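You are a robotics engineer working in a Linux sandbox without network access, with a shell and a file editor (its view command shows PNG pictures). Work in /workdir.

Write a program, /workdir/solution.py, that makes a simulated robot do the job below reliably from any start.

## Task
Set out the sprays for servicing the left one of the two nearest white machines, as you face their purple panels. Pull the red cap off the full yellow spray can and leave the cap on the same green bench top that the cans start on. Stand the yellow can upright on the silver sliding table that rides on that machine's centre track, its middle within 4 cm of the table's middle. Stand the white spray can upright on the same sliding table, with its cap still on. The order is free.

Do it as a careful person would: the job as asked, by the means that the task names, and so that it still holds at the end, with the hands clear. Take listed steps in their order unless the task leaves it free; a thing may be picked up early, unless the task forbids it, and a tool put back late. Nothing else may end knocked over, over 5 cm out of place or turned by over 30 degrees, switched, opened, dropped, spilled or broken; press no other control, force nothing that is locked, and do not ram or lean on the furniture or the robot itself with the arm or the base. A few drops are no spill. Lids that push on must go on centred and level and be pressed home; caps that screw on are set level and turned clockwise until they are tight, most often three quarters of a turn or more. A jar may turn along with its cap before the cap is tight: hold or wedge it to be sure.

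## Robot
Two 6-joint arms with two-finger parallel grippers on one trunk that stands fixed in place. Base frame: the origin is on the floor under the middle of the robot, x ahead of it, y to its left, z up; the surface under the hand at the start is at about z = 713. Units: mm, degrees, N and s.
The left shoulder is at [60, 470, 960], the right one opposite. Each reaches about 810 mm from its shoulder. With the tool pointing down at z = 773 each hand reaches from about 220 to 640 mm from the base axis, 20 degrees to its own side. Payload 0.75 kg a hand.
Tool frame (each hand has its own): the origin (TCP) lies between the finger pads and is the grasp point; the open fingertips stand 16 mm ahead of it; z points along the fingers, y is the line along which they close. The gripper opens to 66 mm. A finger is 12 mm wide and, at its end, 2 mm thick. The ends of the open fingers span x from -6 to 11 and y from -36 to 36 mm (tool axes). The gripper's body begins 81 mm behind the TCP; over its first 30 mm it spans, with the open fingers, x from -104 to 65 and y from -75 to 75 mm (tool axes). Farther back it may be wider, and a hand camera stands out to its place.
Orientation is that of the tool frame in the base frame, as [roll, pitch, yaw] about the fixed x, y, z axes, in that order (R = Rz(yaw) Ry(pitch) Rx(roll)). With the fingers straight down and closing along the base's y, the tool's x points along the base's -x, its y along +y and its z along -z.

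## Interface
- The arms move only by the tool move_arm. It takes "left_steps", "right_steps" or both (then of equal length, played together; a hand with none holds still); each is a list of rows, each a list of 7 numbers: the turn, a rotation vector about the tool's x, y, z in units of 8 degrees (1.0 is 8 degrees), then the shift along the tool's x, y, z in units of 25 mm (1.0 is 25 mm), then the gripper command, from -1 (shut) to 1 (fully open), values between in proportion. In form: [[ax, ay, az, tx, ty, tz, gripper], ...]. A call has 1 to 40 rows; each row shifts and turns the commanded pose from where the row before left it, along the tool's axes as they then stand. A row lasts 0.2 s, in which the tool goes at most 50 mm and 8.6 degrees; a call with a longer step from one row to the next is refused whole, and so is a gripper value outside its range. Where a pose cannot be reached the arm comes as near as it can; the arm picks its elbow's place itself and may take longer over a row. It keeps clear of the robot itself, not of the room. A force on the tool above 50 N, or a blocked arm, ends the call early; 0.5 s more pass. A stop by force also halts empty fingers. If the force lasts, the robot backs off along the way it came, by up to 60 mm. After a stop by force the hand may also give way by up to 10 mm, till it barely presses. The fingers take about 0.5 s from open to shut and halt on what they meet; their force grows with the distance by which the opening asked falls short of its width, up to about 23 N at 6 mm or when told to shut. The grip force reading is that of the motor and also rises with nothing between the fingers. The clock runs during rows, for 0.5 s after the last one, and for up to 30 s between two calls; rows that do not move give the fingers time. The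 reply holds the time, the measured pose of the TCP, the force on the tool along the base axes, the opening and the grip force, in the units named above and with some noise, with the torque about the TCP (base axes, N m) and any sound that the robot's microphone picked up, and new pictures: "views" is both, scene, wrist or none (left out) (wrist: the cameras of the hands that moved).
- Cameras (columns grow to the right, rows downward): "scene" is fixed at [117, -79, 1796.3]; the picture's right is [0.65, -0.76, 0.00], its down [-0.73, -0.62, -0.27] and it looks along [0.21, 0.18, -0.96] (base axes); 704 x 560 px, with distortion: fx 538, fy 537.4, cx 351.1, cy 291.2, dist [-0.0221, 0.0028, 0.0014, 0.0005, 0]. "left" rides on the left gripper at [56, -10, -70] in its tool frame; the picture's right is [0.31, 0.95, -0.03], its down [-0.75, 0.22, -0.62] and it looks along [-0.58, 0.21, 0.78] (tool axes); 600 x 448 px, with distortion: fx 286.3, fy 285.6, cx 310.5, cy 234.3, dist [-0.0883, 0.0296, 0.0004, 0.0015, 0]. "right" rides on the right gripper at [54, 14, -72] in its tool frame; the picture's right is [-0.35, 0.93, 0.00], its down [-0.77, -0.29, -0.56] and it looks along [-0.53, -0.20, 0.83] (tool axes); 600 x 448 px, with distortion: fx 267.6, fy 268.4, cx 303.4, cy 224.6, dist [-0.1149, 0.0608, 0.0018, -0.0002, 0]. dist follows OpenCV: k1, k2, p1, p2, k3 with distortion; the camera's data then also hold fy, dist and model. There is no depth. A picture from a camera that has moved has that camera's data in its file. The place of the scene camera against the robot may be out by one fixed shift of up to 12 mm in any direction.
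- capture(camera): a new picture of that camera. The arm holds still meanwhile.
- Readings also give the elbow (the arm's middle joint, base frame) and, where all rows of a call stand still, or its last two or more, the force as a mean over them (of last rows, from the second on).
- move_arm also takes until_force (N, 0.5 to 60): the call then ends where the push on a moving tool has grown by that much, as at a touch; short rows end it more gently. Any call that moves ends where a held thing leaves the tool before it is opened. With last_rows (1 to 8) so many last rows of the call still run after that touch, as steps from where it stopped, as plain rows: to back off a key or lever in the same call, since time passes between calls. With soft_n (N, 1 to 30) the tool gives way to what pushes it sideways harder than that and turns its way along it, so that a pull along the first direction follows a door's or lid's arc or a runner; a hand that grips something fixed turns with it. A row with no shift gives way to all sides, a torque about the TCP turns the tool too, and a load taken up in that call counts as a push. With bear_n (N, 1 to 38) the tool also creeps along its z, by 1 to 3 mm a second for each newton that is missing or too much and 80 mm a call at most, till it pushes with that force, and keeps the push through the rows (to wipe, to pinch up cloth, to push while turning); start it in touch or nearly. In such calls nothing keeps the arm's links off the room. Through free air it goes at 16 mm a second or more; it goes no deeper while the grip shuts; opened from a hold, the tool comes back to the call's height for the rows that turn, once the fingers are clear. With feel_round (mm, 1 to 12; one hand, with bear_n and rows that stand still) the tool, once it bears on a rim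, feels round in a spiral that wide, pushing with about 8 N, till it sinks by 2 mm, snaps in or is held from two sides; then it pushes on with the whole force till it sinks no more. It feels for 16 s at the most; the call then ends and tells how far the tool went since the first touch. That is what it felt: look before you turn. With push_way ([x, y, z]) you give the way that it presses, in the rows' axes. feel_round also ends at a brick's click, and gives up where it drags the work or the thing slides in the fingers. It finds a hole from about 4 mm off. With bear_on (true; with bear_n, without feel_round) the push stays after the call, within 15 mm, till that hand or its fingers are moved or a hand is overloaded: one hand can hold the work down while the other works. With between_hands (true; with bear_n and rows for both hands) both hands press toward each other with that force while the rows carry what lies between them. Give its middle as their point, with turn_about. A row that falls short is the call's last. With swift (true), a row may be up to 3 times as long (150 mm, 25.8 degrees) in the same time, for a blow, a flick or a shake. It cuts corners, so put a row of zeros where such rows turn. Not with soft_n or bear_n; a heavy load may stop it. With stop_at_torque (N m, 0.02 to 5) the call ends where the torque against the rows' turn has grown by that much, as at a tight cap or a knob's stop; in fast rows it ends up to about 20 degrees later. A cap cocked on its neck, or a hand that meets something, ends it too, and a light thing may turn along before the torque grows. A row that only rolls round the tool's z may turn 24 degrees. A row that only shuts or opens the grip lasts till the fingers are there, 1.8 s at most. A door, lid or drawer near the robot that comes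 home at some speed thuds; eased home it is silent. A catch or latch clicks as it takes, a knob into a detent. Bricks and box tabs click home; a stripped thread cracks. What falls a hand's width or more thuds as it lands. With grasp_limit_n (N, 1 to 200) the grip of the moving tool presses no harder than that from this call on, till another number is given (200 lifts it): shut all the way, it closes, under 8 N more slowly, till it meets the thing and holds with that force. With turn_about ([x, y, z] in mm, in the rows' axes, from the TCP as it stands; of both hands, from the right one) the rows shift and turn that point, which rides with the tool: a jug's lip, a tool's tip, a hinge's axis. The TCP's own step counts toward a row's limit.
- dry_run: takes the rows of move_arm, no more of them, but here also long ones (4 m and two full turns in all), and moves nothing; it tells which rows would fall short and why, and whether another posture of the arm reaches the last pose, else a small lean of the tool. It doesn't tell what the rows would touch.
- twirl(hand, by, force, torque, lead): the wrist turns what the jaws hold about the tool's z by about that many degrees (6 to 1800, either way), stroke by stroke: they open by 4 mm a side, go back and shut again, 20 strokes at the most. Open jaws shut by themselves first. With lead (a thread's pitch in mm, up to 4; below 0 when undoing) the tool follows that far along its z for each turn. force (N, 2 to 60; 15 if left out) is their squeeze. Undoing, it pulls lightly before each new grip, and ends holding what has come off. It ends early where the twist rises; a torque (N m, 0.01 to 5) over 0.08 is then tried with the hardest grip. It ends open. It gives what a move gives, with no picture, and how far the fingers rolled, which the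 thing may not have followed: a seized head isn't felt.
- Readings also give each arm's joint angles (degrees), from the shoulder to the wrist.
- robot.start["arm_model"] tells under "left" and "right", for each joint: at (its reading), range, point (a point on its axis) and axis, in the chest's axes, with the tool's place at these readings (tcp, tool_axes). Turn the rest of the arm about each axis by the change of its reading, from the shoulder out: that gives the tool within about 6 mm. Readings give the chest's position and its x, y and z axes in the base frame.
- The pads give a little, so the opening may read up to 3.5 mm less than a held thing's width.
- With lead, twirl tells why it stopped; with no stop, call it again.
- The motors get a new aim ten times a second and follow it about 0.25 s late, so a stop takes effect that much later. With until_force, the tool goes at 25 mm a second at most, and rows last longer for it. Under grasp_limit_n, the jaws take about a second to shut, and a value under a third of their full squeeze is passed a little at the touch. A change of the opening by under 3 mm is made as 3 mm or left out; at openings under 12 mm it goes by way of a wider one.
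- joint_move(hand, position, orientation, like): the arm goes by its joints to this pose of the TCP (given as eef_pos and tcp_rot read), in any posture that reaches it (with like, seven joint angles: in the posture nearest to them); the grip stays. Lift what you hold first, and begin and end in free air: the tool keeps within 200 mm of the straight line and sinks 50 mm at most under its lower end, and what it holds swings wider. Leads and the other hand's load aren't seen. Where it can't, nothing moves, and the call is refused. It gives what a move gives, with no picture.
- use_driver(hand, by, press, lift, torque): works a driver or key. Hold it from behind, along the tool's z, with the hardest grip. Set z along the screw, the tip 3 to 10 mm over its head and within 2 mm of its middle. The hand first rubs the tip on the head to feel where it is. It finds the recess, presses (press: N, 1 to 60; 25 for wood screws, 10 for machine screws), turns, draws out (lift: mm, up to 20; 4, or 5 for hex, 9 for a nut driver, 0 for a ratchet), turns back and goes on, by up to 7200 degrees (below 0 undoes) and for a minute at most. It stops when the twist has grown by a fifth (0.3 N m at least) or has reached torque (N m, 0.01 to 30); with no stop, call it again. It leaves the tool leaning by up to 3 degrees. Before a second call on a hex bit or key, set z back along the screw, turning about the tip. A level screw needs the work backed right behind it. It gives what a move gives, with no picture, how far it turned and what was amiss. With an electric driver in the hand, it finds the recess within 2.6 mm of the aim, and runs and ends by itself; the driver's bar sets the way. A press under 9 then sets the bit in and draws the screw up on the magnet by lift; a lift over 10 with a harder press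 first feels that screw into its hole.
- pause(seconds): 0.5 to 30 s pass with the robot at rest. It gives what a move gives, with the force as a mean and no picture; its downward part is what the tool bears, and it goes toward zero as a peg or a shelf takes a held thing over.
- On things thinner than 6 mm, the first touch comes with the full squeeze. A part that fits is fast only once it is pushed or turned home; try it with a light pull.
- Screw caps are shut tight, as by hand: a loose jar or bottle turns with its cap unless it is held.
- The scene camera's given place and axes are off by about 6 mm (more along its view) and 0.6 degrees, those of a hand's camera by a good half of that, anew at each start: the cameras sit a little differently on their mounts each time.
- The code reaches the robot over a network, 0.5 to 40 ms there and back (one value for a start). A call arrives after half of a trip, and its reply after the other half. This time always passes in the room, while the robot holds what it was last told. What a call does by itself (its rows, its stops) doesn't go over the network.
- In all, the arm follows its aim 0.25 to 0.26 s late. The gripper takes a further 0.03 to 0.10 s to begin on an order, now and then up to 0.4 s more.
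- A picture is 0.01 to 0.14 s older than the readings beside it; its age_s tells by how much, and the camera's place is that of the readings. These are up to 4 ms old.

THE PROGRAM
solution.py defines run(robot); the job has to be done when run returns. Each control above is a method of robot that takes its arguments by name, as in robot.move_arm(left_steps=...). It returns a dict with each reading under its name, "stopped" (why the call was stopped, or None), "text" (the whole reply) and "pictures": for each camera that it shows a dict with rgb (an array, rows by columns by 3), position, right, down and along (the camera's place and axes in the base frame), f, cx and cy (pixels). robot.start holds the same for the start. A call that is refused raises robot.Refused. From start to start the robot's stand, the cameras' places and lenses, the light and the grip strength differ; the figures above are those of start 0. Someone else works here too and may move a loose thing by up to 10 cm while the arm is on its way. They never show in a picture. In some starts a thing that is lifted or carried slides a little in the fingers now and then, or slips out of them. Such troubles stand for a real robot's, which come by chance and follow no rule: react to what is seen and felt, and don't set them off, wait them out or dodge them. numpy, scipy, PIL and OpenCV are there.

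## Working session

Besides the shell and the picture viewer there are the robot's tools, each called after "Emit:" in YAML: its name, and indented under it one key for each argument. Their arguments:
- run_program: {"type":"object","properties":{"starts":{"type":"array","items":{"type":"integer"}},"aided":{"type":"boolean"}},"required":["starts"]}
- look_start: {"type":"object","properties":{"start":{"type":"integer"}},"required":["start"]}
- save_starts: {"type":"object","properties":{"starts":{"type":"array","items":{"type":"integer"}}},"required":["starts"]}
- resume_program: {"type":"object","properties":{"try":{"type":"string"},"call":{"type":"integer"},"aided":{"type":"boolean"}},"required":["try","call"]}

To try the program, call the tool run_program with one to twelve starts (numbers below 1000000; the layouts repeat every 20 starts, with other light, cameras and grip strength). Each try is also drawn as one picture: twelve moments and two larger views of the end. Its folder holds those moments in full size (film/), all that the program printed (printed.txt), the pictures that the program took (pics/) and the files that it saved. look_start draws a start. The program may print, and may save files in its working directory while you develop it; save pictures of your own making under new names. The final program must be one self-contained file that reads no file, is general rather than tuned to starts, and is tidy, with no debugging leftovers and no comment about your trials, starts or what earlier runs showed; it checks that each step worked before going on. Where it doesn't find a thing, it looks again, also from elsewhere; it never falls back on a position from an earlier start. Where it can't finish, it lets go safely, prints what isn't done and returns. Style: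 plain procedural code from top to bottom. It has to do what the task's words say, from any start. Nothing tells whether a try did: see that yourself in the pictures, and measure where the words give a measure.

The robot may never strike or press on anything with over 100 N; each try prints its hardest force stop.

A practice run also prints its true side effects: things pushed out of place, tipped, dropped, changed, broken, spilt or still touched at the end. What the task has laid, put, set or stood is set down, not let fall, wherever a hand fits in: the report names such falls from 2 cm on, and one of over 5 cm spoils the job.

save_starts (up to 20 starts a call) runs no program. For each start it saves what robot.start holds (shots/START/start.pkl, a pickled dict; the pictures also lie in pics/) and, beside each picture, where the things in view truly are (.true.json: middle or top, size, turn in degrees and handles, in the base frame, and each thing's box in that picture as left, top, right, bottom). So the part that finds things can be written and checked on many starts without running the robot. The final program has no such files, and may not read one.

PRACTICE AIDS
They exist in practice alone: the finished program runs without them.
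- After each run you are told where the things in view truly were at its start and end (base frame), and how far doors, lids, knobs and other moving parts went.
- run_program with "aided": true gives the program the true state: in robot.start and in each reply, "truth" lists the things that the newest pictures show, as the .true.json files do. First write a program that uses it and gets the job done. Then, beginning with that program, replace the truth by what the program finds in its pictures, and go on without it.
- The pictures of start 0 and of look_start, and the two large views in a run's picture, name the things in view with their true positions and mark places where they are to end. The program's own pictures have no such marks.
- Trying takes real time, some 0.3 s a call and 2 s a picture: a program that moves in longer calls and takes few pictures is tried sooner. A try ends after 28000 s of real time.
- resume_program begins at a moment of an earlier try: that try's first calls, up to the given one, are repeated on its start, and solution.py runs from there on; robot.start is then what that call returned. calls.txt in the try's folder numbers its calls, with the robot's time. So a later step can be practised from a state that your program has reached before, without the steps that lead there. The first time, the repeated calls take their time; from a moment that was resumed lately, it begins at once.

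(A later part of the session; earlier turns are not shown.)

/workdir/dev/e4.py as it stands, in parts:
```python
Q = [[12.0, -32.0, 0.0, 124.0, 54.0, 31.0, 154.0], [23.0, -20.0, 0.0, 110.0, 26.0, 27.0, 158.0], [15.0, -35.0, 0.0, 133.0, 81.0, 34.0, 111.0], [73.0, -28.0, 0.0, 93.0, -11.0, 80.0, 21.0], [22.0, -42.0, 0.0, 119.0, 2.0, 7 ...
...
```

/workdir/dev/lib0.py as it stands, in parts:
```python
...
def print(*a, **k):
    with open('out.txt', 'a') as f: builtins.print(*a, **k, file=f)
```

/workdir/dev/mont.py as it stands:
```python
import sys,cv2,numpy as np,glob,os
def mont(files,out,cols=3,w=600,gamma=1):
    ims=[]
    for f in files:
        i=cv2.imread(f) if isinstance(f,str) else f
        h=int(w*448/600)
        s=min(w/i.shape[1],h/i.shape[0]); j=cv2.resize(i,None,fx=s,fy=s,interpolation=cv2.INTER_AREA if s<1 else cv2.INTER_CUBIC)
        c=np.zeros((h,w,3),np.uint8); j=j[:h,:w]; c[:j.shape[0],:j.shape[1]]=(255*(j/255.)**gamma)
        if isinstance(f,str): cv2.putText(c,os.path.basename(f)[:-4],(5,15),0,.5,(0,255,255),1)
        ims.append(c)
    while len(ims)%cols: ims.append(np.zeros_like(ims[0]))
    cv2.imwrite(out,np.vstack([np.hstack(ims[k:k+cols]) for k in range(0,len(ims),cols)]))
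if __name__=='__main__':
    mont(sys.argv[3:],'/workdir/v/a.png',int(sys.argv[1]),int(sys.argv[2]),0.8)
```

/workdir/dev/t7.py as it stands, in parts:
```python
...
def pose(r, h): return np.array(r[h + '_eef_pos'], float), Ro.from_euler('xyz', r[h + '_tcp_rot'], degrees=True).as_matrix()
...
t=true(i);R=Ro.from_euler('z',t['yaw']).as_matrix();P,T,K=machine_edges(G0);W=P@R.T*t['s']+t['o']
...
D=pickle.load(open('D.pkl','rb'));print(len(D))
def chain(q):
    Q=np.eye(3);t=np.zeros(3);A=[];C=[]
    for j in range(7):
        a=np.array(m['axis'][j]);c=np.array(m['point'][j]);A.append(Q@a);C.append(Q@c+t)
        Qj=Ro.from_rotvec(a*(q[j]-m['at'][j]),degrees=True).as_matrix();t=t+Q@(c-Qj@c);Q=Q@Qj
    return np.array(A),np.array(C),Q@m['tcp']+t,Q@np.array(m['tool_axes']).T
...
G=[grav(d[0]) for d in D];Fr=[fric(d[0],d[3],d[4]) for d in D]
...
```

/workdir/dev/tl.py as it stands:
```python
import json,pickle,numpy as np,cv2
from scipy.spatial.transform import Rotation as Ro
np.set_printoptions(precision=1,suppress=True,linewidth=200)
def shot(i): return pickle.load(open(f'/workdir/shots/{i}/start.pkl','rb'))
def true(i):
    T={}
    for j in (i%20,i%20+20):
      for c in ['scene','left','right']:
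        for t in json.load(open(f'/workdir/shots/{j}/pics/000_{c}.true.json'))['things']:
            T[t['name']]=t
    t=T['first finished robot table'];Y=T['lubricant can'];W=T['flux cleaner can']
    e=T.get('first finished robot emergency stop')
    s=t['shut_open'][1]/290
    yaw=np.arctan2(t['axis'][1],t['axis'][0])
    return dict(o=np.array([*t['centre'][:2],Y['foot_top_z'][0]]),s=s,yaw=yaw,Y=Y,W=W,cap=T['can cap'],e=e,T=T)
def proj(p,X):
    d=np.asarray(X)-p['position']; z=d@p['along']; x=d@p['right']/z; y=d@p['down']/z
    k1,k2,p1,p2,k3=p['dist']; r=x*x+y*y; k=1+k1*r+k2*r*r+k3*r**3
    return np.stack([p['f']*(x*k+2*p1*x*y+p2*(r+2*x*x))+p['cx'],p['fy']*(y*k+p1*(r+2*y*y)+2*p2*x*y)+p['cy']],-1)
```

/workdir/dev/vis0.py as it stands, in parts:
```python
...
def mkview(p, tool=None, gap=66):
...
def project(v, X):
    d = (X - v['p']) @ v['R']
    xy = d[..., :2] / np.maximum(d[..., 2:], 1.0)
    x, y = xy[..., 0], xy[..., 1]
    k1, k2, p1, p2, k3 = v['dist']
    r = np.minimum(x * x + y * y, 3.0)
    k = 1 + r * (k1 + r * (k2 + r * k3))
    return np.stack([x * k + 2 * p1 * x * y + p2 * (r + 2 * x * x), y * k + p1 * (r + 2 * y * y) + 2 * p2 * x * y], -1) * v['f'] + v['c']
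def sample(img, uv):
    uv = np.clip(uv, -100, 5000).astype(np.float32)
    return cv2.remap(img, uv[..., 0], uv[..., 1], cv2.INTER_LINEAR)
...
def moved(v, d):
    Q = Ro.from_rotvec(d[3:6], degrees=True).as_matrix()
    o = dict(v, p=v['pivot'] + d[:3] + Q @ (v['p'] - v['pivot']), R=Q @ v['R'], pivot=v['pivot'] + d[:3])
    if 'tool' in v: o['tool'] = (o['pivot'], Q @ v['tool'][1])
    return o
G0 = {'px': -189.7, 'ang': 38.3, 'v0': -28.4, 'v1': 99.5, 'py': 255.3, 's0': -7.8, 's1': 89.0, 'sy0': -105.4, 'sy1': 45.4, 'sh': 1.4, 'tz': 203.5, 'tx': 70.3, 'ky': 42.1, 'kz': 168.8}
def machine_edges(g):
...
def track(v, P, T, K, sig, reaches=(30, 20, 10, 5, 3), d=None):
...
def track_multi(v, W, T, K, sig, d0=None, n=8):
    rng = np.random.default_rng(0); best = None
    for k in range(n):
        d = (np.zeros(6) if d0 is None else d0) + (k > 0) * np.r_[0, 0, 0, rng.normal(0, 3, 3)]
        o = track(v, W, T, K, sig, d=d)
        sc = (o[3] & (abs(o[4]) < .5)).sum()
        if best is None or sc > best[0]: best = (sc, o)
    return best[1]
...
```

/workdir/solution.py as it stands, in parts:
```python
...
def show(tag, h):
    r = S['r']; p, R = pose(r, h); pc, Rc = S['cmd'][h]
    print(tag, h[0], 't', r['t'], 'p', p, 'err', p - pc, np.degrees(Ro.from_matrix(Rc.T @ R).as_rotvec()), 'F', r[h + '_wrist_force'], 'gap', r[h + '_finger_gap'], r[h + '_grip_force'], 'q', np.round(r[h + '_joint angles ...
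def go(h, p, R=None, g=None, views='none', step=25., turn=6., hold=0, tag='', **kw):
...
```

```bash
cd /workdir/dev; cat > t8.py <<'EOF'
exec(open('t7.py').read().split("np.set_printoptions(precision=2)")[0])
np.set_printoptions(precision=2)
O=[];k=0
for tag,_,cmd,r in L:
    if h not in r['pictures']: continue
    J=np.array(r[h+'_joint angles'])
    if k>=len(D) or abs(D[k][0]-J).max()>0: continue
    tool=pose(r,h);v=mkview(r['pictures'][h],tool,66);p,Q=D[k][1]
    d=np.r_[p-tool[0],Ro.from_matrix(Q@tool[1].T).as_rotvec(degrees=True)]
    d,q,n,ok,e=track(v,W,T@R.T,K,np.array([20,20,20,6,6,6.]),(3,),d)
    O.append((v,J,tool,q,n,ok,G[k],Fr[k]));k+=1
keys=[k for k in G0 if k not in('tz','py','ang','v0','px')]
def gn(res,sg):
    x=np.zeros(len(sg))
    for it in range(7):
        r=res(x);Jm=np.array([(res(x+np.eye(len(x))[j]*1e-3)-r)/1e-3 if sg[j]>1e-3 else 0*r for j in range(len(x))]).T
        w=1/(1+(r/(20 if it<2 else .4))**2)/.3**2
        x=x-np.linalg.solve(Jm.T@(Jm*w[:,None])+np.diag(1/sg**2),Jm.T@(w*r)+x/sg**2)
    return x,res(x)
def res(x):
    o=[];Z=Ro.from_rotvec(x[33:36],degrees=True).as_matrix()
    P,_,_=machine_edges(dict(G0,**{k:G0[k]+x[42+j] for j,k in enumerate(keys)}));W=P@(Z@R).T*t['s']*(1+x[39]/100)+t['o']+x[30:33]
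    for v,J,tool,q,n,ok,g,fr in O:
        dq=x[:6]+x[12:18]*g+x[18:24]*np.tanh(g/.05)+x[24:30]*fr
        A,C,pf,Rf=chain(J+np.insert(dq,2,0));_,_,p0,R0=chain(J)
        pf=pf+tool[0]-p0+Rf@x[6:9]+x[40]*(C[3]-C[1])/306+x[41]*(C[5]-C[3])/300;Rf=Ro.from_rotvec(x[36:39],degrees=True).as_matrix()@Rf@R0.T@tool[1]@Ro.from_rotvec(x[9:12],degrees=True).as_matrix()
        w=dict(v,p=pf+Rf@tool[1].T@(v['p']-tool[0]),R=Rf@tool[1].T@v['R'])
        o.append(((project(w,W[ok])-q[ok])*n[ok]).sum(1))
    return np.concatenate(o)
for name,on in (('off',''),('tilt','t'),('tilt+geo','tg'),('+w+l','tgwl'),('all','tgwlsbf')):
    f=lambda c,s,n:[s if c in on else 1e-4]*n
    sg=np.r_[[3]*6,[4]*3,[.4]*3,f('s',2,6),f('b',2,6),f('f',2,6),[20]*3,f('t',1,2),1e-4,f('w',1,3),1,f('l',3,2),f('g',2,len(keys))]
    x,r=gn(res,sg);print(name,'med %.3f rms %.3f'%(np.median(abs(r)),r.std()));print(x[:42].reshape(-1,6)[abs(x[:42]).reshape(-1,6).max(1)>.005],x[42:])
EOF
time python3 t8.py $(ls -d ../runs/* | tail -1)
```

```text
33
off med 0.288 rms 0.491
[[-0.52  0.04 -0.46  2.76 -4.14  1.31]
 [-0.34  1.82 -3.97  0.07 -0.15 -0.22]
 [14.41 -5.13  2.28  0.    0.    0.  ]
 [ 0.    0.    0.   -0.56  0.    0.  ]] [0. 0. 0. 0. 0. 0. 0. 0. 0.]
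tilt med 0.235 rms 0.438
[[-0.49 -0.75 -0.33  2.72 -4.14  1.22]
 [-0.52  2.04 -3.41  0.04 -0.11 -0.2 ]
 [17.55 -6.6   7.91 -0.21 -0.76  0.  ]
 [ 0.    0.    0.   -0.31  0.    0.  ]] [0. 0. 0. 0. 0. 0. 0. 0. 0.]
tilt+geo med 0.192 rms 0.435
[[-0.5  -0.66 -0.35  2.72 -4.14  1.37]
 [-0.39  1.97 -3.66  0.04 -0.12 -0.07]
 [17.13 -6.22  7.84 -0.17 -0.66  0.  ]
 [ 0.    0.    0.   -0.46  0.    0.  ]] [-0.64 -0.91  0.11 -0.93  0.3   0.04  0.06  0.24 -0.24]
+w+l med 0.171 rms 0.348
[[-0.63 -0.55 -0.48  2.89 -4.08  1.34]
 [ 0.3   2.22 -2.55  0.1  -0.14 -0.28]
 [24.07 -6.34  6.05  0.1  -1.    0.  ]
 [ 0.45 -0.49 -0.22  0.44  2.58  2.02]] [-0.53 -0.71  0.34 -0.98  0.06  0.26 -0.06  0.07 -0.09]
all med 0.164 rms 0.334
[[-0.69 -0.43 -0.39  2.88 -4.17  1.22]
 [ 0.05  2.31 -2.15  0.09 -0.12 -0.35]
 [ 0.   -0.02 -0.   -0.14 -0.   -5.19]
 [ 0.    0.03 -0.17  0.02  0.06  0.19]
 [-0.01  0.01 -0.   -0.02  0.01  0.38]
 [23.85 -6.26  5.63  0.1  -0.92  0.  ]
 [ 0.43 -0.44 -0.25  0.35  2.31  1.18]] [-0.59 -0.51  0.34 -0.92  0.13  0.4   0.02  0.06  0.15]
real	0m12.474s
user	0m15.729s
sys	0m0.246s
```

```bash
cd /workdir/dev; cat > t9.py <<'EOF'
from tl import *
from vis0 import *
from mont import mont
P,T,K=machine_edges(G0);ims=[]
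def line(im,v,pts,col):
    pts=np.array(pts,float)
    for a,b in zip(pts,pts[1:]):
        for u in project(v,np.linspace(a,b,int(np.linalg.norm(a-b)/12)+2)):
            if abs(u).max()<3000: cv2.circle(im,tuple(u.round().astype(int).tolist()),1,col,-1)
for i in (13,6,14,2,12,7):
    t=true(i);R=Ro.from_euler('z',t['yaw']).as_matrix();M=lambda X:np.array(X,float)@R.T*t['s']+t['o']
    v=mkview(shot(i)['pictures']['scene']);d,q,n,ok,e=track(v,M(P),T@R.T,K,np.array([8,8,8,.5,.5,.5]),(15,8,4,3));v=moved(v,d)
    im=(255*(v['raw'][...,::-1]/255)**.7).astype(np.uint8).copy()
    line(im,v,[[-170,600,833],[170,600,833],[170,-600,833],[-170,-600,833]],(0,255,255));line(im,v,[[170,600,780],[170,-600,780]],(0,255,255))
    for y in (-285,285): line(im,v,M([[-228,y,0],[-228,y,32],[-120,y,168],[500,y,168]]),(255,0,255))
    line(im,v,M([[-228,-285,32],[-228,285,32]]),(255,0,255))
    line(im,v,M([[-345,-900,0],[-345,130,0],[-230,130,0]]),(0,0,255))
    line(im,v,M([[-107,-174,203.5],[107,-174,203.5],[107,174,203.5],[-107,174,203.5],[-107,-174,203.5]]),(255,0,0))
    ims.append(im)
mont(ims,'../v/a.png',3,660)
EOF
python3 t9.py
```

```text
(no output)
```

View /workdir/v/a.png

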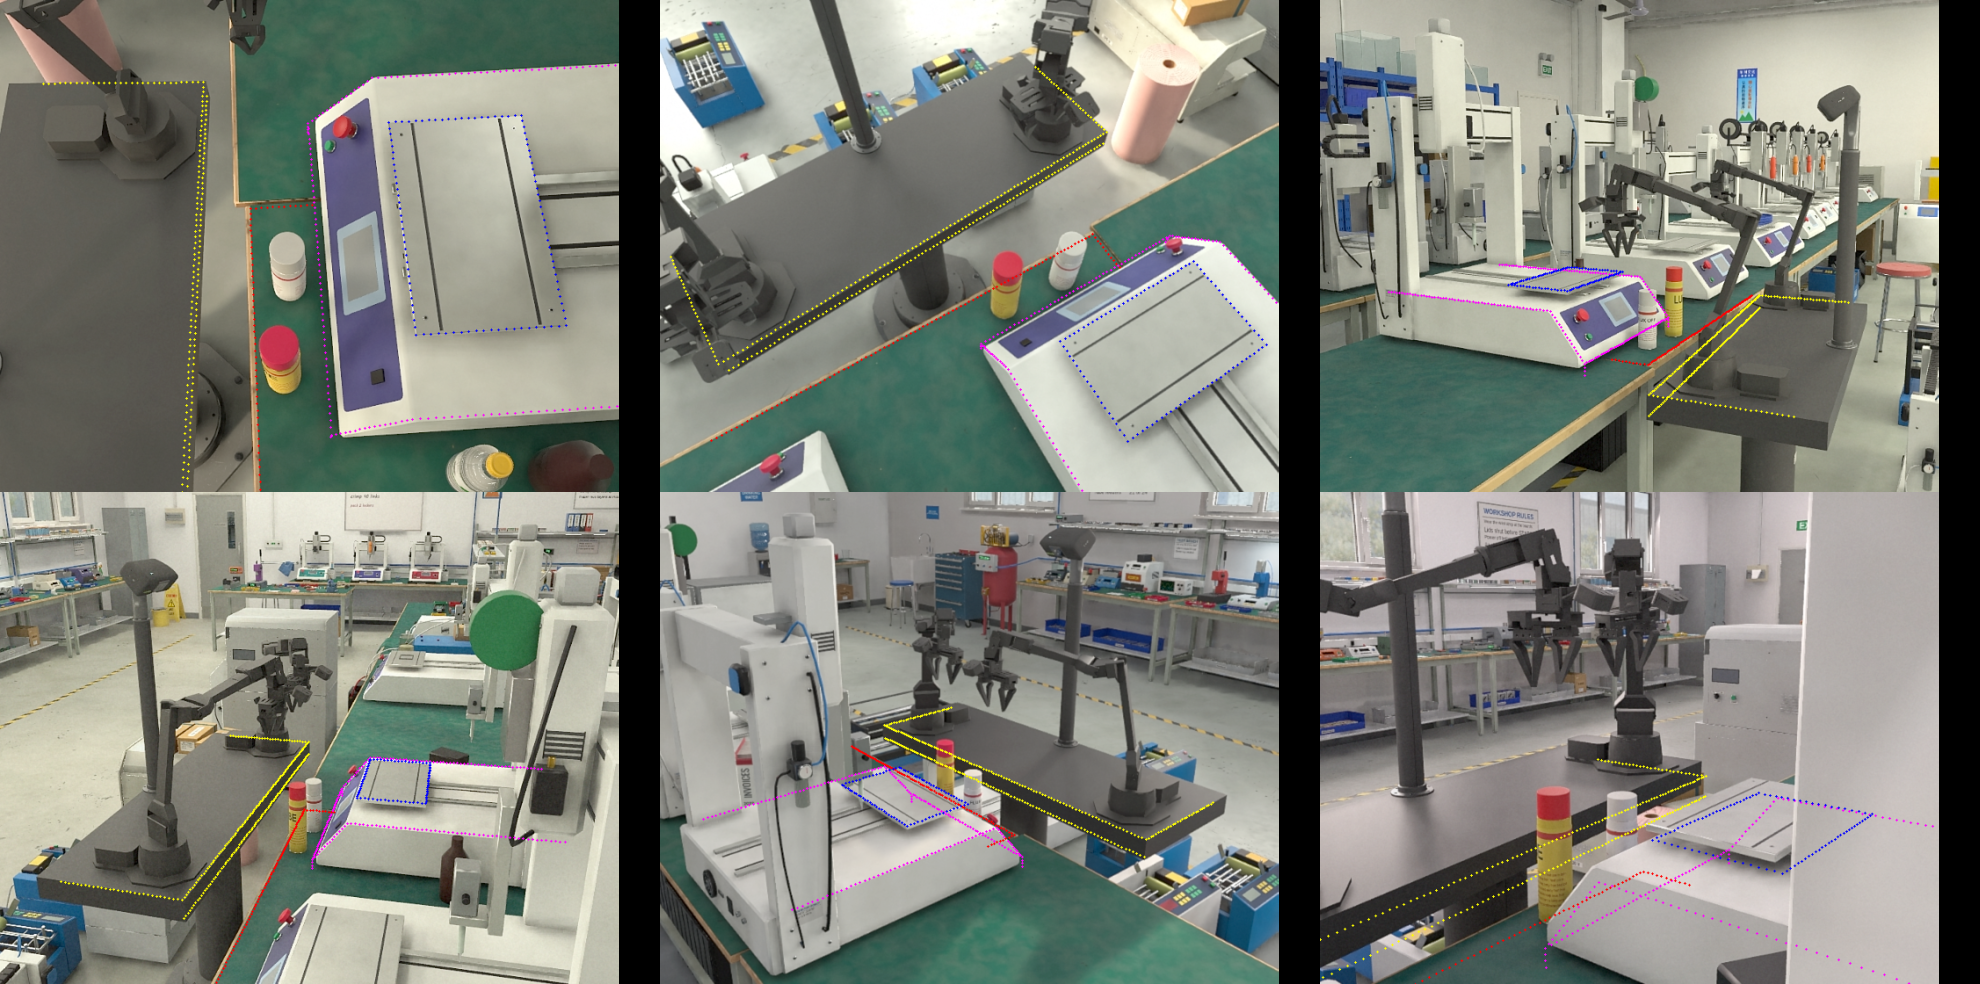

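```bash
cd /workdir/dev; cat > kin.py <<'EOF'
import numpy as np
from scipy.spatial.transform import Rotation as Ro
SH = {'left': np.array([60., 470, 960]), 'right': np.array([60., -470, 960])}
UP, FO, HA, BEND = 305.9, 300., 200., 11.25
def ik(h,p,R):
    w=p-HA*R[:,2]-SH[h];a1=np.arctan2(w[1],w[0]);r=np.hypot(*w[:2]);d=np.linalg.norm(w)
    a=np.arctan2(r,w[2]);u=a-np.arccos((UP**2+d*d-FO**2)/(2*UP*d));f=a+np.arccos((FO**2+d*d-UP**2)/(2*FO*d))
    W=Ro.from_euler('ZY',[a1,f]).as_matrix().T@R
    return np.degrees([a1,u,f-u,np.arctan2(W[1,2],W[0,2]),np.arccos(W[2,2]),np.arctan2(W[2,1],-W[2,0])])+[0,-BEND,BEND,0,0,0]
def pose(r, h): return np.array(r[h + '_eef_pos'], float), Ro.from_euler('xyz', r[h + '_tcp_rot'], degrees=True).as_matrix()
EOF
python3 - <<'EOF'
from kin import *
import pickle
np.set_printoptions(precision=2,suppress=True,linewidth=200)
L=pickle.load(open('../runs/005_start0/log.pkl','rb'));pc=pm=0
for tag,h,cmd,r in L[4:30]:
    if tag=='cap':continue
    c=ik(h,*cmd);m=ik(h,*pose(r,h));print('dcmd',c-pc,'dm',m-pm,'lag',c-m);pc=c;pm=m
print(m,r['left_joint angles'])
EOF
sed -n 9,20p ../runs/006_start4/out.txt | cut -c1-110
```

```text
dcmd [-49.94  -4.4  135.96 -97.44  22.86 -64.94] dm [-49.7   -4.86 135.48 -97.44  22.83 -64.54] lag [-0.25  0.45  0.48  0.    0.04 -0.4 ]
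dcmd [0. 0. 0. 0. 0. 0.] dm [ 0.02  0.18 -0.03  0.08  0.13 -0.17] lag [-0.27  0.27  0.51 -0.07 -0.09 -0.23]
dcmd [0. 0. 0. 0. 0. 0.] dm [0. 0. 0. 0. 0. 0.] lag [-0.27  0.27  0.51 -0.07 -0.09 -0.23]
dcmd [-0.29 -0.12  0.14 -0.31 -0.21  0.12] dm [-0.17 -0.06  0.17 -0.39 -0.1   0.25] lag [-0.39  0.21  0.49  0.01 -0.2  -0.35]
dcmd [-0.29 -0.12  0.14 -0.31 -0.21  0.13] dm [-0.15  0.07  0.3  -0.31  0.04  0.01] lag [-0.53  0.02  0.32  0.01 -0.45 -0.23]
dcmd [-0.29 -0.12  0.14 -0.32 -0.22  0.13] dm [-0.48 -0.05  0.21 -0.58 -0.36  0.26] lag [-0.34 -0.05  0.25  0.26 -0.31 -0.36]
dcmd [-0.3  -0.12  0.13 -0.32 -0.22  0.13] dm [-0.25 -0.03  0.03 -0.25 -0.19  0.09] lag [-0.38 -0.14  0.35  0.19 -0.33 -0.32]
dcmd [-0.3  -0.12  0.13 -0.33 -0.22  0.14] dm [0.07 0.02 0.15 0.01 0.14 0.04] lag [-0.75 -0.28  0.33 -0.15 -0.69 -0.22]
dcmd [-0.3  -0.11  0.13 -0.33 -0.22  0.14] dm [-0.62 -0.02  0.18 -0.82 -0.53  0.35] lag [-0.44 -0.37  0.28  0.34 -0.38 -0.43]
dcmd [ 0.3   0.11 -0.13  0.33  0.22 -0.14] dm [0. 0. 0. 0. 0. 0.] lag [-0.14 -0.26  0.15  0.67 -0.16 -0.57]
dcmd [ 0.3   0.12 -0.13  0.33  0.22 -0.14] dm [ 0.25  0.   -0.07  0.88  0.08 -0.36] lag [-0.09 -0.14  0.09  0.11 -0.03 -0.35]
dcmd [ 0.3   0.12 -0.13  0.32  0.22 -0.13] dm [ 0.15  0.04  0.01  0.26  0.07 -0.14] lag [ 0.06 -0.07 -0.06  0.17  0.12 -0.35]
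dcmd [ 0.29  0.12 -0.14  0.32  0.22 -0.13] dm [ 0.41  0.03 -0.    0.6   0.3  -0.43] lag [-0.06  0.03 -0.19 -0.11  0.04 -0.05]
dcmd [ 0.29  0.12 -0.14  0.31  0.21 -0.13] dm [ 0.1  -0.06  0.02  0.1  -0.01 -0.11] lag [ 0.13  0.21 -0.35  0.1   0.26 -0.07]
dcmd [ 0.29  0.12 -0.14  0.31  0.21 -0.12] dm [ 0.36 -0.01  0.01  0.31  0.25 -0.02] lag [ 0.06  0.34 -0.5   0.1   0.22 -0.18]
dcmd [-0.82  2.09 -1.01 -3.34 -0.43  3.03] dm [-0.16  1.46 -0.93 -2.54 -0.02  2.4 ] lag [-0.61  0.97 -0.58 -0.7  -0.2   0.44]
dcmd [-0.78  2.07 -1.07 -3.22 -0.34  2.9 ] dm [-1.01  2.06 -1.13 -3.22 -0.32  2.74] lag [-0.38  0.98 -0.52 -0.7  -0.22  0.6 ]
dcmd [-0.74  2.05 -1.13 -3.06 -0.27  2.75] dm [-0.74  1.98 -0.96 -3.15 -0.18  2.93] lag [-0.38  1.05 -0.69 -0.61 -0.31  0.42]
dcmd [ 0.74 -2.05  1.13  3.06  0.27 -2.75] dm [ 0.08 -0.37  0.35  2.09 -0.11 -2.07] lag [ 0.28 -0.63  0.09  0.37  0.07 -0.26]
dcmd [ 0.78 -2.07  1.07  3.22  0.34 -2.9 ] dm [ 1.   -1.83  0.86  3.34  0.25 -2.82] lag [ 0.06 -0.87  0.3   0.25  0.16 -0.34]
dcmd [ 0.82 -2.09  1.01  3.34  0.43 -3.03] dm [ 0.76 -2.    1.01  2.85  0.43 -2.56] lag [ 0.12 -0.96  0.29  0.74  0.16 -0.81]
dcmd [-5.06 -1.86  2.12 -5.8  -3.67  2.61] dm [-4.65 -2.07  2.32 -5.69 -3.25  2.6 ] lag [-0.28 -0.75  0.09  0.63 -0.27 -0.8 ]
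dcmd [ 5.06  1.86 -2.12  5.8   3.67 -2.61] dm [ 4.57  0.24 -0.99  5.07  3.14 -2.03] lag [ 0.2   0.87 -1.04  1.36  0.27 -1.38]
dcmd [0. 0. 0. 0. 0. 0.] dm [ 0.2   0.17 -0.09  0.34  0.2  -0.17] lag [ 0.01  0.69 -0.95  1.02  0.06 -1.21]
[-49.95  -5.1  136.91 -98.46  22.8  -63.73] [50.0, -5.1, 0.0, 136.9, 98.7, 22.8, 63.5]
 l t 11.2 p [ 304.4   72.6 1008.5] err [ 0.2 -5.2 26.6] [ 0.2  2.8 -0.3] F [-0.2, -2.3, 23.7] gap 66.0 0.1 q [
  fix l t 11.9 p [ 303.5   72.4 1008.4] err [-0.5 -9.1 45.1] [ 0.   5.5 -0.8] F [-4.2, -4.4, 36.6] gap 66.0 0.
  fix l t 13.0 p [ 302.4   72.4 1008.1] err [ -2.  -12.8  63.3] [-0.4  7.9 -1.1] F [-2.6, 1.9, -1.2] gap 66.0 
  fix l t 13.8 p [ 302.9   70.9 1008.1] err [ -2.8 -18.1  81.6] [-0.5 10.2 -1.6] F [-1.3, 0.0, 14.8] gap 66.0 
GRIP -8 l t 19.7 p [ 303.1   70.5 1010.9] err [ -2.6 -18.5  84.4] [-0.3 11.  -0.1] F [-5.1, -0.4, 14.0] gap 46
 l t 21.1 p [ 305.5   71.5 1009.6] err [ -0.2 -17.5  83.1] [ 0.2 10.8  1. ] F [2.9, -0.6, 12.6] gap 66.0 0.5 q
[[324.0, 80.0, 903.0]]
 l t 22.3 p [ 304.9   64.1 1034.8] err [-0.9 -5.9 52.9] [-0.1  6.9 -2. ] F [-1.3, 1.3, -9.7] gap 65.8 0.1 q [4
  fix l t 23.2 p [ 307.2   62.  1017.2] err [  0.7 -12.1  72.3] [ 0.1  8.5 -0.7] F [3.8, -2.4, 5.6] gap 65.8 0
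  fix l t 24.1 p [ 306.6   61.3 1012.6] err [  1.1 -18.4  92.4] [ 0.2 11.6 -2.2] F [1.4, -1.2, 19.8] gap 66.0 
  fix l t 25.0 p [ 304.9   61.2 1010.9] err [ -0.  -24.6 112.1] [-0.3 14.4 -2.6] F [-3.1, -0.1, 35.2] gap 66.0
GRIP 0 l t 26.3 p [ 303.    60.  1010.8] err [ -1.9 -25.8 112. ] [-0.4 14.7 -1.4] F [-1.9, -3.6, 29.0] gap 51.
```

```bash
cd /workdir/dev; cat > t10.py <<'EOF'
from tl import *
from vis0 import *
from kin import pose
L=pickle.load(open('../runs/006_start4/log.pkl','rb'));i=4
t=true(i);R=Ro.from_euler('z',t['yaw']).as_matrix();P,T,K=machine_edges(G0);W=P@R.T*t['s']+t['o']
r=[l[3] for l in L if 'left' in l[3]['pictures']][2]
v=mkview(r['pictures']['left'],pose(r,'left'));d,*_=track_multi(v,W,T@R.T,K,np.array([15,15,15,4,4,4.]));v=moved(v,d)
for c,top in ((t['Y'],1064),(t['W'],1009)):
    p=np.array([*c['centre'][:2],801]);u=(v['p']-p)*[1,1,0];u/=np.linalg.norm(u)
    f=np.arange(-.03,1.03,.005);col=sample(v['img'],project(v,p+u*30+f[:,None]*[0,0,top-801])[None])[0]
    red=col[:,0]>1.55*col[:,1];print(f[1:][red[1:]!=red[:-1]].round(3).tolist());print(col[::16].round().astype(int).tolist(),v['white'])
EOF
python3 t10.py
```

```text
[0.685, 0.735, 0.835]
[[194, 192, 188], [197, 195, 191], [197, 194, 191], [203, 198, 182], [143, 123, 46], [120, 98, 28], [154, 139, 47], [151, 134, 47], [153, 137, 48], [115, 46, 25], [141, 125, 40], [145, 31, 30], [145, 29, 27], [144, 28, 25]] 160.07776
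[0.635, 0.67]
[[21, 42, 39], [110, 113, 111], [148, 147, 144], [145, 138, 135], [155, 147, 146], [166, 159, 157], [167, 167, 165], [166, 165, 166], [170, 164, 163], [156, 150, 148], [145, 146, 145], [134, 134, 135], [129, 129, 128], [130, 129, 130]] 160.07776
```

```bash
cd /workdir/dev; cat > p1.py <<'EOF'
"""Set out the two spray cans on the sliding table of the left machine.

All places are given in the machine's frame, in mm: the origin is on the bench under the
middle of the table, x runs along the track away from the panel, y to the left and z up.
Each arm calibrates itself against the machine's edges with its own camera. The fingers
are wider apart at their roots than at their tips, so they are lowered over a can from above.
"""
from types import SimpleNamespace

import cv2
import numpy as np
from scipy.ndimage import gaussian_filter1d
from scipy.spatial.transform import Rotation

# The robot. Joints: waist, shoulder, elbow, forearm roll, wrist bend, wrist roll.
HANDS = ("left", "right")
UPPER_ARM, FOREARM, HAND_LENGTH, ELBOW_SET = 305.9, 300.0, 200.0, 11.25
JOINT_LOW = np.array([-175, -104, ELBOW_SET + 8, -175, 6, -175])
JOINT_HIGH = np.array([175, 70, 178, 175, 126, 175])
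JOINT_FRICTION = np.array([0.25, 0.8, 0.45, 0.5, 0.2, 0.4])
PARKED = np.array([0, -28, 85, 0, 105, 0])
STAND_FRONT, STAND_TOP = 178, 835
FINGER_MIDDLE, GAP_AT_TCP, GAP_SLOPE = 3.5, 67.7, 0.21
HAND_POINTS = np.array([[x, side * y, z] for side in (-1, 0, 1) for xs, y, z in [
    ((-2, 9), 36, 16), ((-15, 22), 72, -55), ((-25, 30), 75, -78), ((-25, 30), 75, -105),
    ((45, 70), 30, -62), ((70,), 30, -88), ((-65, -108), 24, -95), ((-112,), 24, -130),
    ((-28, 28), 38, -150), ((-28, 28), 38, -190), ((-25, 25), 35, -225)] for x in xs], float)

# The machine's shape; its scale is measured.
PANEL_FOOT = np.array([-207.3, 0, 57.7])
PANEL_UP = np.array([0.6198, 0, 0.7848])
PANEL_OUT = np.array([-0.7848, 0, 0.6198])
PANEL = (-255.3, 255.3, 0, 127.3)
SCREEN = (-105.4, 45.4, 20.2, 117.4)
TABLE_HALF, TABLE_TOP, TABLE_SLOT = np.array([107, 174]), 203.5, 70.3
BODY_FRONT, BODY_HALF, BODY_TOP, TRACK_SLOT = -224, 285, 168.8, 42.1
STOP_BUTTON = np.array([-174, 205, 141])
GANTRY_FRONT, BENCH_EDGE = 230, -345

# The things: the colour of the outline, where the cap begins and where the red stripe is.
KINDS = {
    "white can": SimpleNamespace(colour="pale", shoulder=0.765, stripe=0.63, capped=True),
    "yellow can": SimpleNamespace(colour="warm", shoulder=0.815, stripe=0.69, capped=True),
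    "open can": SimpleNamespace(colour="warm", shoulder=0.815, stripe=0.69, capped=False),
    "red cap": SimpleNamespace(colour="red", shoulder=0.0, stripe=0.5, capped=True),
}
CAP_TO_BODY = 0.975

# The calibration vector: the machine's scale and its table's slide, the machine's place and
# turn, and for each arm the errors of its base (6), its joints (6) and its camera's mount (6).
ARM_SPREAD = [12, 12, 12, 0.6, 0.6, 0.1, 1.5, 1.5, 1.5, 3, 3, 3, 3, 3, 3, 0.3, 0.3, 0.3]
SPREAD = np.array([0.08, 10, 110, 130, 60, 7] + ARM_SPREAD * 2)
ARM_START = {"left": 6, "right": 24}


class Trouble(Exception):
    """A step did not work."""


# ---------------------------------------------------------------- geometry

def frame(shift=(0, 0, 0), turn=(0, 0, 0)):
    pose = np.eye(4)
    pose[:3, :3] = cv2.Rodrigues(np.radians(np.array(turn, float)))[0]
    pose[:3, 3] = shift
    return pose


def step_between(start, end):
    """The shift and the turn, in the axes of start, that lead to end."""
    step = np.linalg.solve(start, end)
    return np.r_[step[:3, 3], Rotation.from_matrix(step[:3, :3]).as_rotvec(degrees=True)]


def carry_points(pose, points):
    return points @ pose[:3, :3].T + pose[:3, 3]


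def raised(pose, height):
    return frame((0, 0, height)) @ pose


def heading(azimuth):
    angle = np.radians(azimuth)
    return np.stack([np.cos(angle), np.sin(angle)], -1)


def hand_pose(xy, z, azimuth, pitch, depth):
    """The tool pose that has the point (xy, z) between the fingers, depth behind the TCP."""
    return (frame((*xy, z), (0, 0, azimuth)) @ frame(turn=(0, 90 + pitch, 0))
            @ frame((-FINGER_MIDDLE, 0, depth)))


def elbow_frame(q):
    return (frame(turn=(0, 0, q[0])) @ frame(turn=(0, q[1] + ELBOW_SET, 0))
            @ frame((0, 0, UPPER_ARM), (0, q[2] - ELBOW_SET, 0)))


def forward(q):
    """The tool pose, from the shoulder, at these joint angles."""
    return (elbow_frame(q) @ frame((0, 0, FOREARM), (0, 0, q[3])) @ frame(turn=(0, q[4], 0))
            @ frame((0, 0, HAND_LENGTH), (0, 0, q[5])))


def inverse(pose):
    """The joint angles for a tool pose; beyond the arm's reach the elbow comes out straight."""
    wrist = pose[:3, 3] - HAND_LENGTH * pose[:3, 2]
    span = np.linalg.norm(wrist)
    waist = np.degrees(np.arctan2(wrist[1], wrist[0]))
    lean = np.degrees(np.arccos(wrist[2] / span))
    upper, fore = (np.degrees(np.arccos(np.clip((a * a + span * span - b * b) / (2 * a * span), -1, 1)))
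                   for a, b in ((UPPER_ARM, FOREARM), (FOREARM, UPPER_ARM)))
    rest = (frame(turn=(0, 0, waist)) @ frame(turn=(0, lean + fore, 0)))[:3, :3].T @ pose[:3, :3]
    hand = [np.arctan2(rest[1, 2], rest[0, 2]), np.arccos(np.clip(rest[2, 2], -1, 1)),
            np.arctan2(rest[2, 1], -rest[2, 0])]
    return np.r_[waist, lean - upper - ELBOW_SET, upper + fore + ELBOW_SET, np.degrees(hand)]


def robust_fit(residuals, start, prior, spread, noise, rounds=4):
    """Gauss-Newton with a Cauchy loss and a Gaussian prior. Gives the values and their covariance."""
    values = np.array(start, float)
    for _ in range(rounds):
        miss = residuals(values)
        slopes = np.array([(residuals(values + probe) - miss) / probe.sum()
                           for probe in np.diag(1e-4 * spread)]).T
        change = np.zeros(len(values))
        for widen in (4, 2, 1, 1):
            weight = 1 / (noise ** 2 + ((miss + slopes @ change) / widen) ** 2)
            normal = slopes.T @ (slopes * weight[:, None]) + np.diag(spread ** -2.0)
            change = -np.linalg.solve(normal, slopes.T @ (weight * miss) + (values - prior) / spread ** 2)
        values += change
    return values, np.linalg.inv(normal)


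# ---------------------------------------------------------------- the calibrated arms

def robot_frame(calibration):
    """The robot's base frame in the machine's."""
    return np.linalg.inv(frame(calibration[2:5], (0, 0, calibration[5])))


def arm_errors(arm, calibration):
    """The true shoulder frame, the joints' offsets and the camera's true mount."""
    own = calibration[ARM_START[arm.name]:][:18]
    shoulder = robot_frame(calibration) @ frame(arm.shoulder + own[:3], own[3:6])
    return shoulder, own[6:12], arm.mount @ frame(own[12:15], own[15:])


def read_pose(arm, reading):
    pose = frame(np.array(reading[arm.name + "_eef_pos"]) - arm.shoulder)
    pose[:3, :3] = Rotation.from_euler("xyz", reading[arm.name + "_tcp_rot"], degrees=True).as_matrix()
    return pose


def read_joints(arm, reading):
    q = inverse(read_pose(arm, reading))
    if reading[arm.name + "_joint angles"][5] < 0:
        q[3:] = q[3] - 180 * np.sign(q[3]), -q[4], q[5] - 180 * np.sign(q[5])
    return q


def tool_at(job, arm, q):
    shoulder, offsets, _ = arm.errors
    return shoulder @ forward(q + offsets)


def tool_now(job, arm):
    return tool_at(job, arm, read_joints(arm, job.reading))


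def joints_for(arm, pose):
    shoulder, offsets, _ = arm.errors
    return inverse(np.linalg.solve(shoulder, pose)) - offsets


def camera_pose(view, calibration):
    shoulder, offsets, mount = arm_errors(view.arm, calibration)
    return shoulder @ forward(view.joints + offsets) @ view.rounding @ mount


def set_calibration(job, calibration, covariance):
    job.calibration, job.covariance, job.scale = calibration, covariance, calibration[0]
    job.table = np.array([calibration[1], 0, TABLE_TOP * job.scale])
    for arm in (job.left, job.right):
        arm.errors = arm_errors(arm, calibration)


# ---------------------------------------------------------------- pictures

def picture_frame(arm, picture):
    pose = frame(np.array(picture["position"]) - arm.shoulder)
    axes = np.array([picture["right"], picture["down"], picture["along"]]).T
    pose[:3, :3] = Rotation.from_matrix(axes).as_matrix()
    return pose


def project(lens, camera, points):
    """Pixels of points seen from one camera pose or from a stack of them."""
    local = (points - camera[..., None, :3, 3]) @ camera[..., :3, :3]
    ahead = np.maximum(local[..., 2], 1)
    x, y = local[..., 0] / ahead, local[..., 1] / ahead
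    k1, k2, p1, p2, k3 = lens["dist"]
    square = x * x + y * y
    r = np.minimum(square, 3)
    bulge = 1 + r * (k1 + r * (k2 + r * k3)) + (square > 3)
    return np.stack([(x * bulge + 2 * p1 * x * y + p2 * (r + 2 * x * x)) * lens["f"] + lens["cx"],
                     (y * bulge + p1 * (r + 2 * y * y) + 2 * p2 * x * y) * lens["fy"] + lens["cy"]], -1)


def sample(image, pixels):
    grid = np.clip(pixels, -9, 9999).astype(np.float32).reshape(-1, pixels.shape[-2], 2)
    return cv2.remap(image, grid, None, cv2.INTER_LINEAR).reshape(pixels.shape[:-1] + image.shape[2:])


def ramp(value, low, high):
    return np.clip((value - low) / (high - low), 0, 1).astype(np.float32)


def unhidden(arm, gap):
    """The part of the hand camera's picture that the fingers leave free."""
    mask = np.ones(arm.lens["rgb"].shape[:2], np.float32)
    margin = 1.5 + np.sqrt(np.diag(arm.mount_covariance)).max()
    for side in (-1, 1):
        corners = np.array([[x, side * (gap / 2 + y), z] for y, z, xs in [
            (-1 - margin, 14 + margin, (0, 11)), (2 + margin, 14 + margin, (0, 11)),
            (6 - margin, -58, (-24, 26)), (36 + margin, -48, (-24, 26))] for x in xs])
        rim = np.concatenate([np.linspace(a, b, 12) for a in corners for b in corners])
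        pixels = np.clip(project(arm.lens, arm.errors[2], rim), -2000, 2000)
        cv2.fillConvexPoly(mask, cv2.convexHull(pixels.astype(np.int32)), 0)
    return mask


def make_view(arm, picture, reading):
    """A white-balanced picture with maps of the colours that matter."""
    image = picture["rgb"].astype(np.float32)
    smooth = cv2.GaussianBlur(image, (0, 0), 0.8)
    high, low = smooth.max(2), smooth.min(2)
    grey = (low > 0.65 * high) & (high < 245)
    white = np.median(smooth[grey & (high >= np.percentile(high[grey], 80))], 0)
    gains = 1 + (white.mean() / white - 1) * ramp(low, 250, 215)[..., None]
    smooth = smooth * gains + 4
    r, g, b = np.moveaxis(smooth, 2, 0)
    colours = {
        "purple": ramp(b / np.maximum(r, g), 1.1, 1.25) * ramp(r / g, 0.8, 0.95),
        "warm": ramp(r / b, 1.35, 1.7) * ramp(r / g, 0.8, 0.9),
        "red": ramp(r / np.maximum(g, b), 1.25, 1.7),
        "green": ramp(g / r, 1.2, 1.45) * ramp(g / b, 0.7, 0.8),
        "pale": ramp(smooth.min(2) / smooth.max(2), 0.68, 0.8) * ramp(g / white.mean(), 0.3, 0.5),
        "dark": ramp(np.ptp(smooth, axis=2), 20, 12) * ramp(g / white.mean(), 0.55, 0.45),
    }
    joints = read_joints(arm, reading)
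    rounding = np.linalg.solve(forward(joints), picture_frame(arm, picture)) @ np.linalg.inv(arm.mount)
    gap = reading[arm.name + "_finger_gap"]
    return SimpleNamespace(arm=arm, image=image * gains, colours=colours, joints=joints,
                           rounding=rounding, gap=gap, free=unhidden(arm, gap))


def find_edges(view, camera, points, tangents, inside, reach):
    """Seek each model edge across its line, within reach pixels.

    inside names the colour on the right of the tangent, or is "slot" for a thin dark line.
    Gives the pixels found, the normals, and which points were found and which are in sight.
    """
    pixels = project(view.arm.lens, camera, points)
    along = project(view.arm.lens, camera, points + 0.2 * tangents) - pixels
    along /= np.linalg.norm(along, axis=1, keepdims=True) + 1e-9
    normals = np.stack([along[:, 1], -along[:, 0]], 1)
    offsets = np.arange(-reach - 4, reach + 4.1, 0.5)
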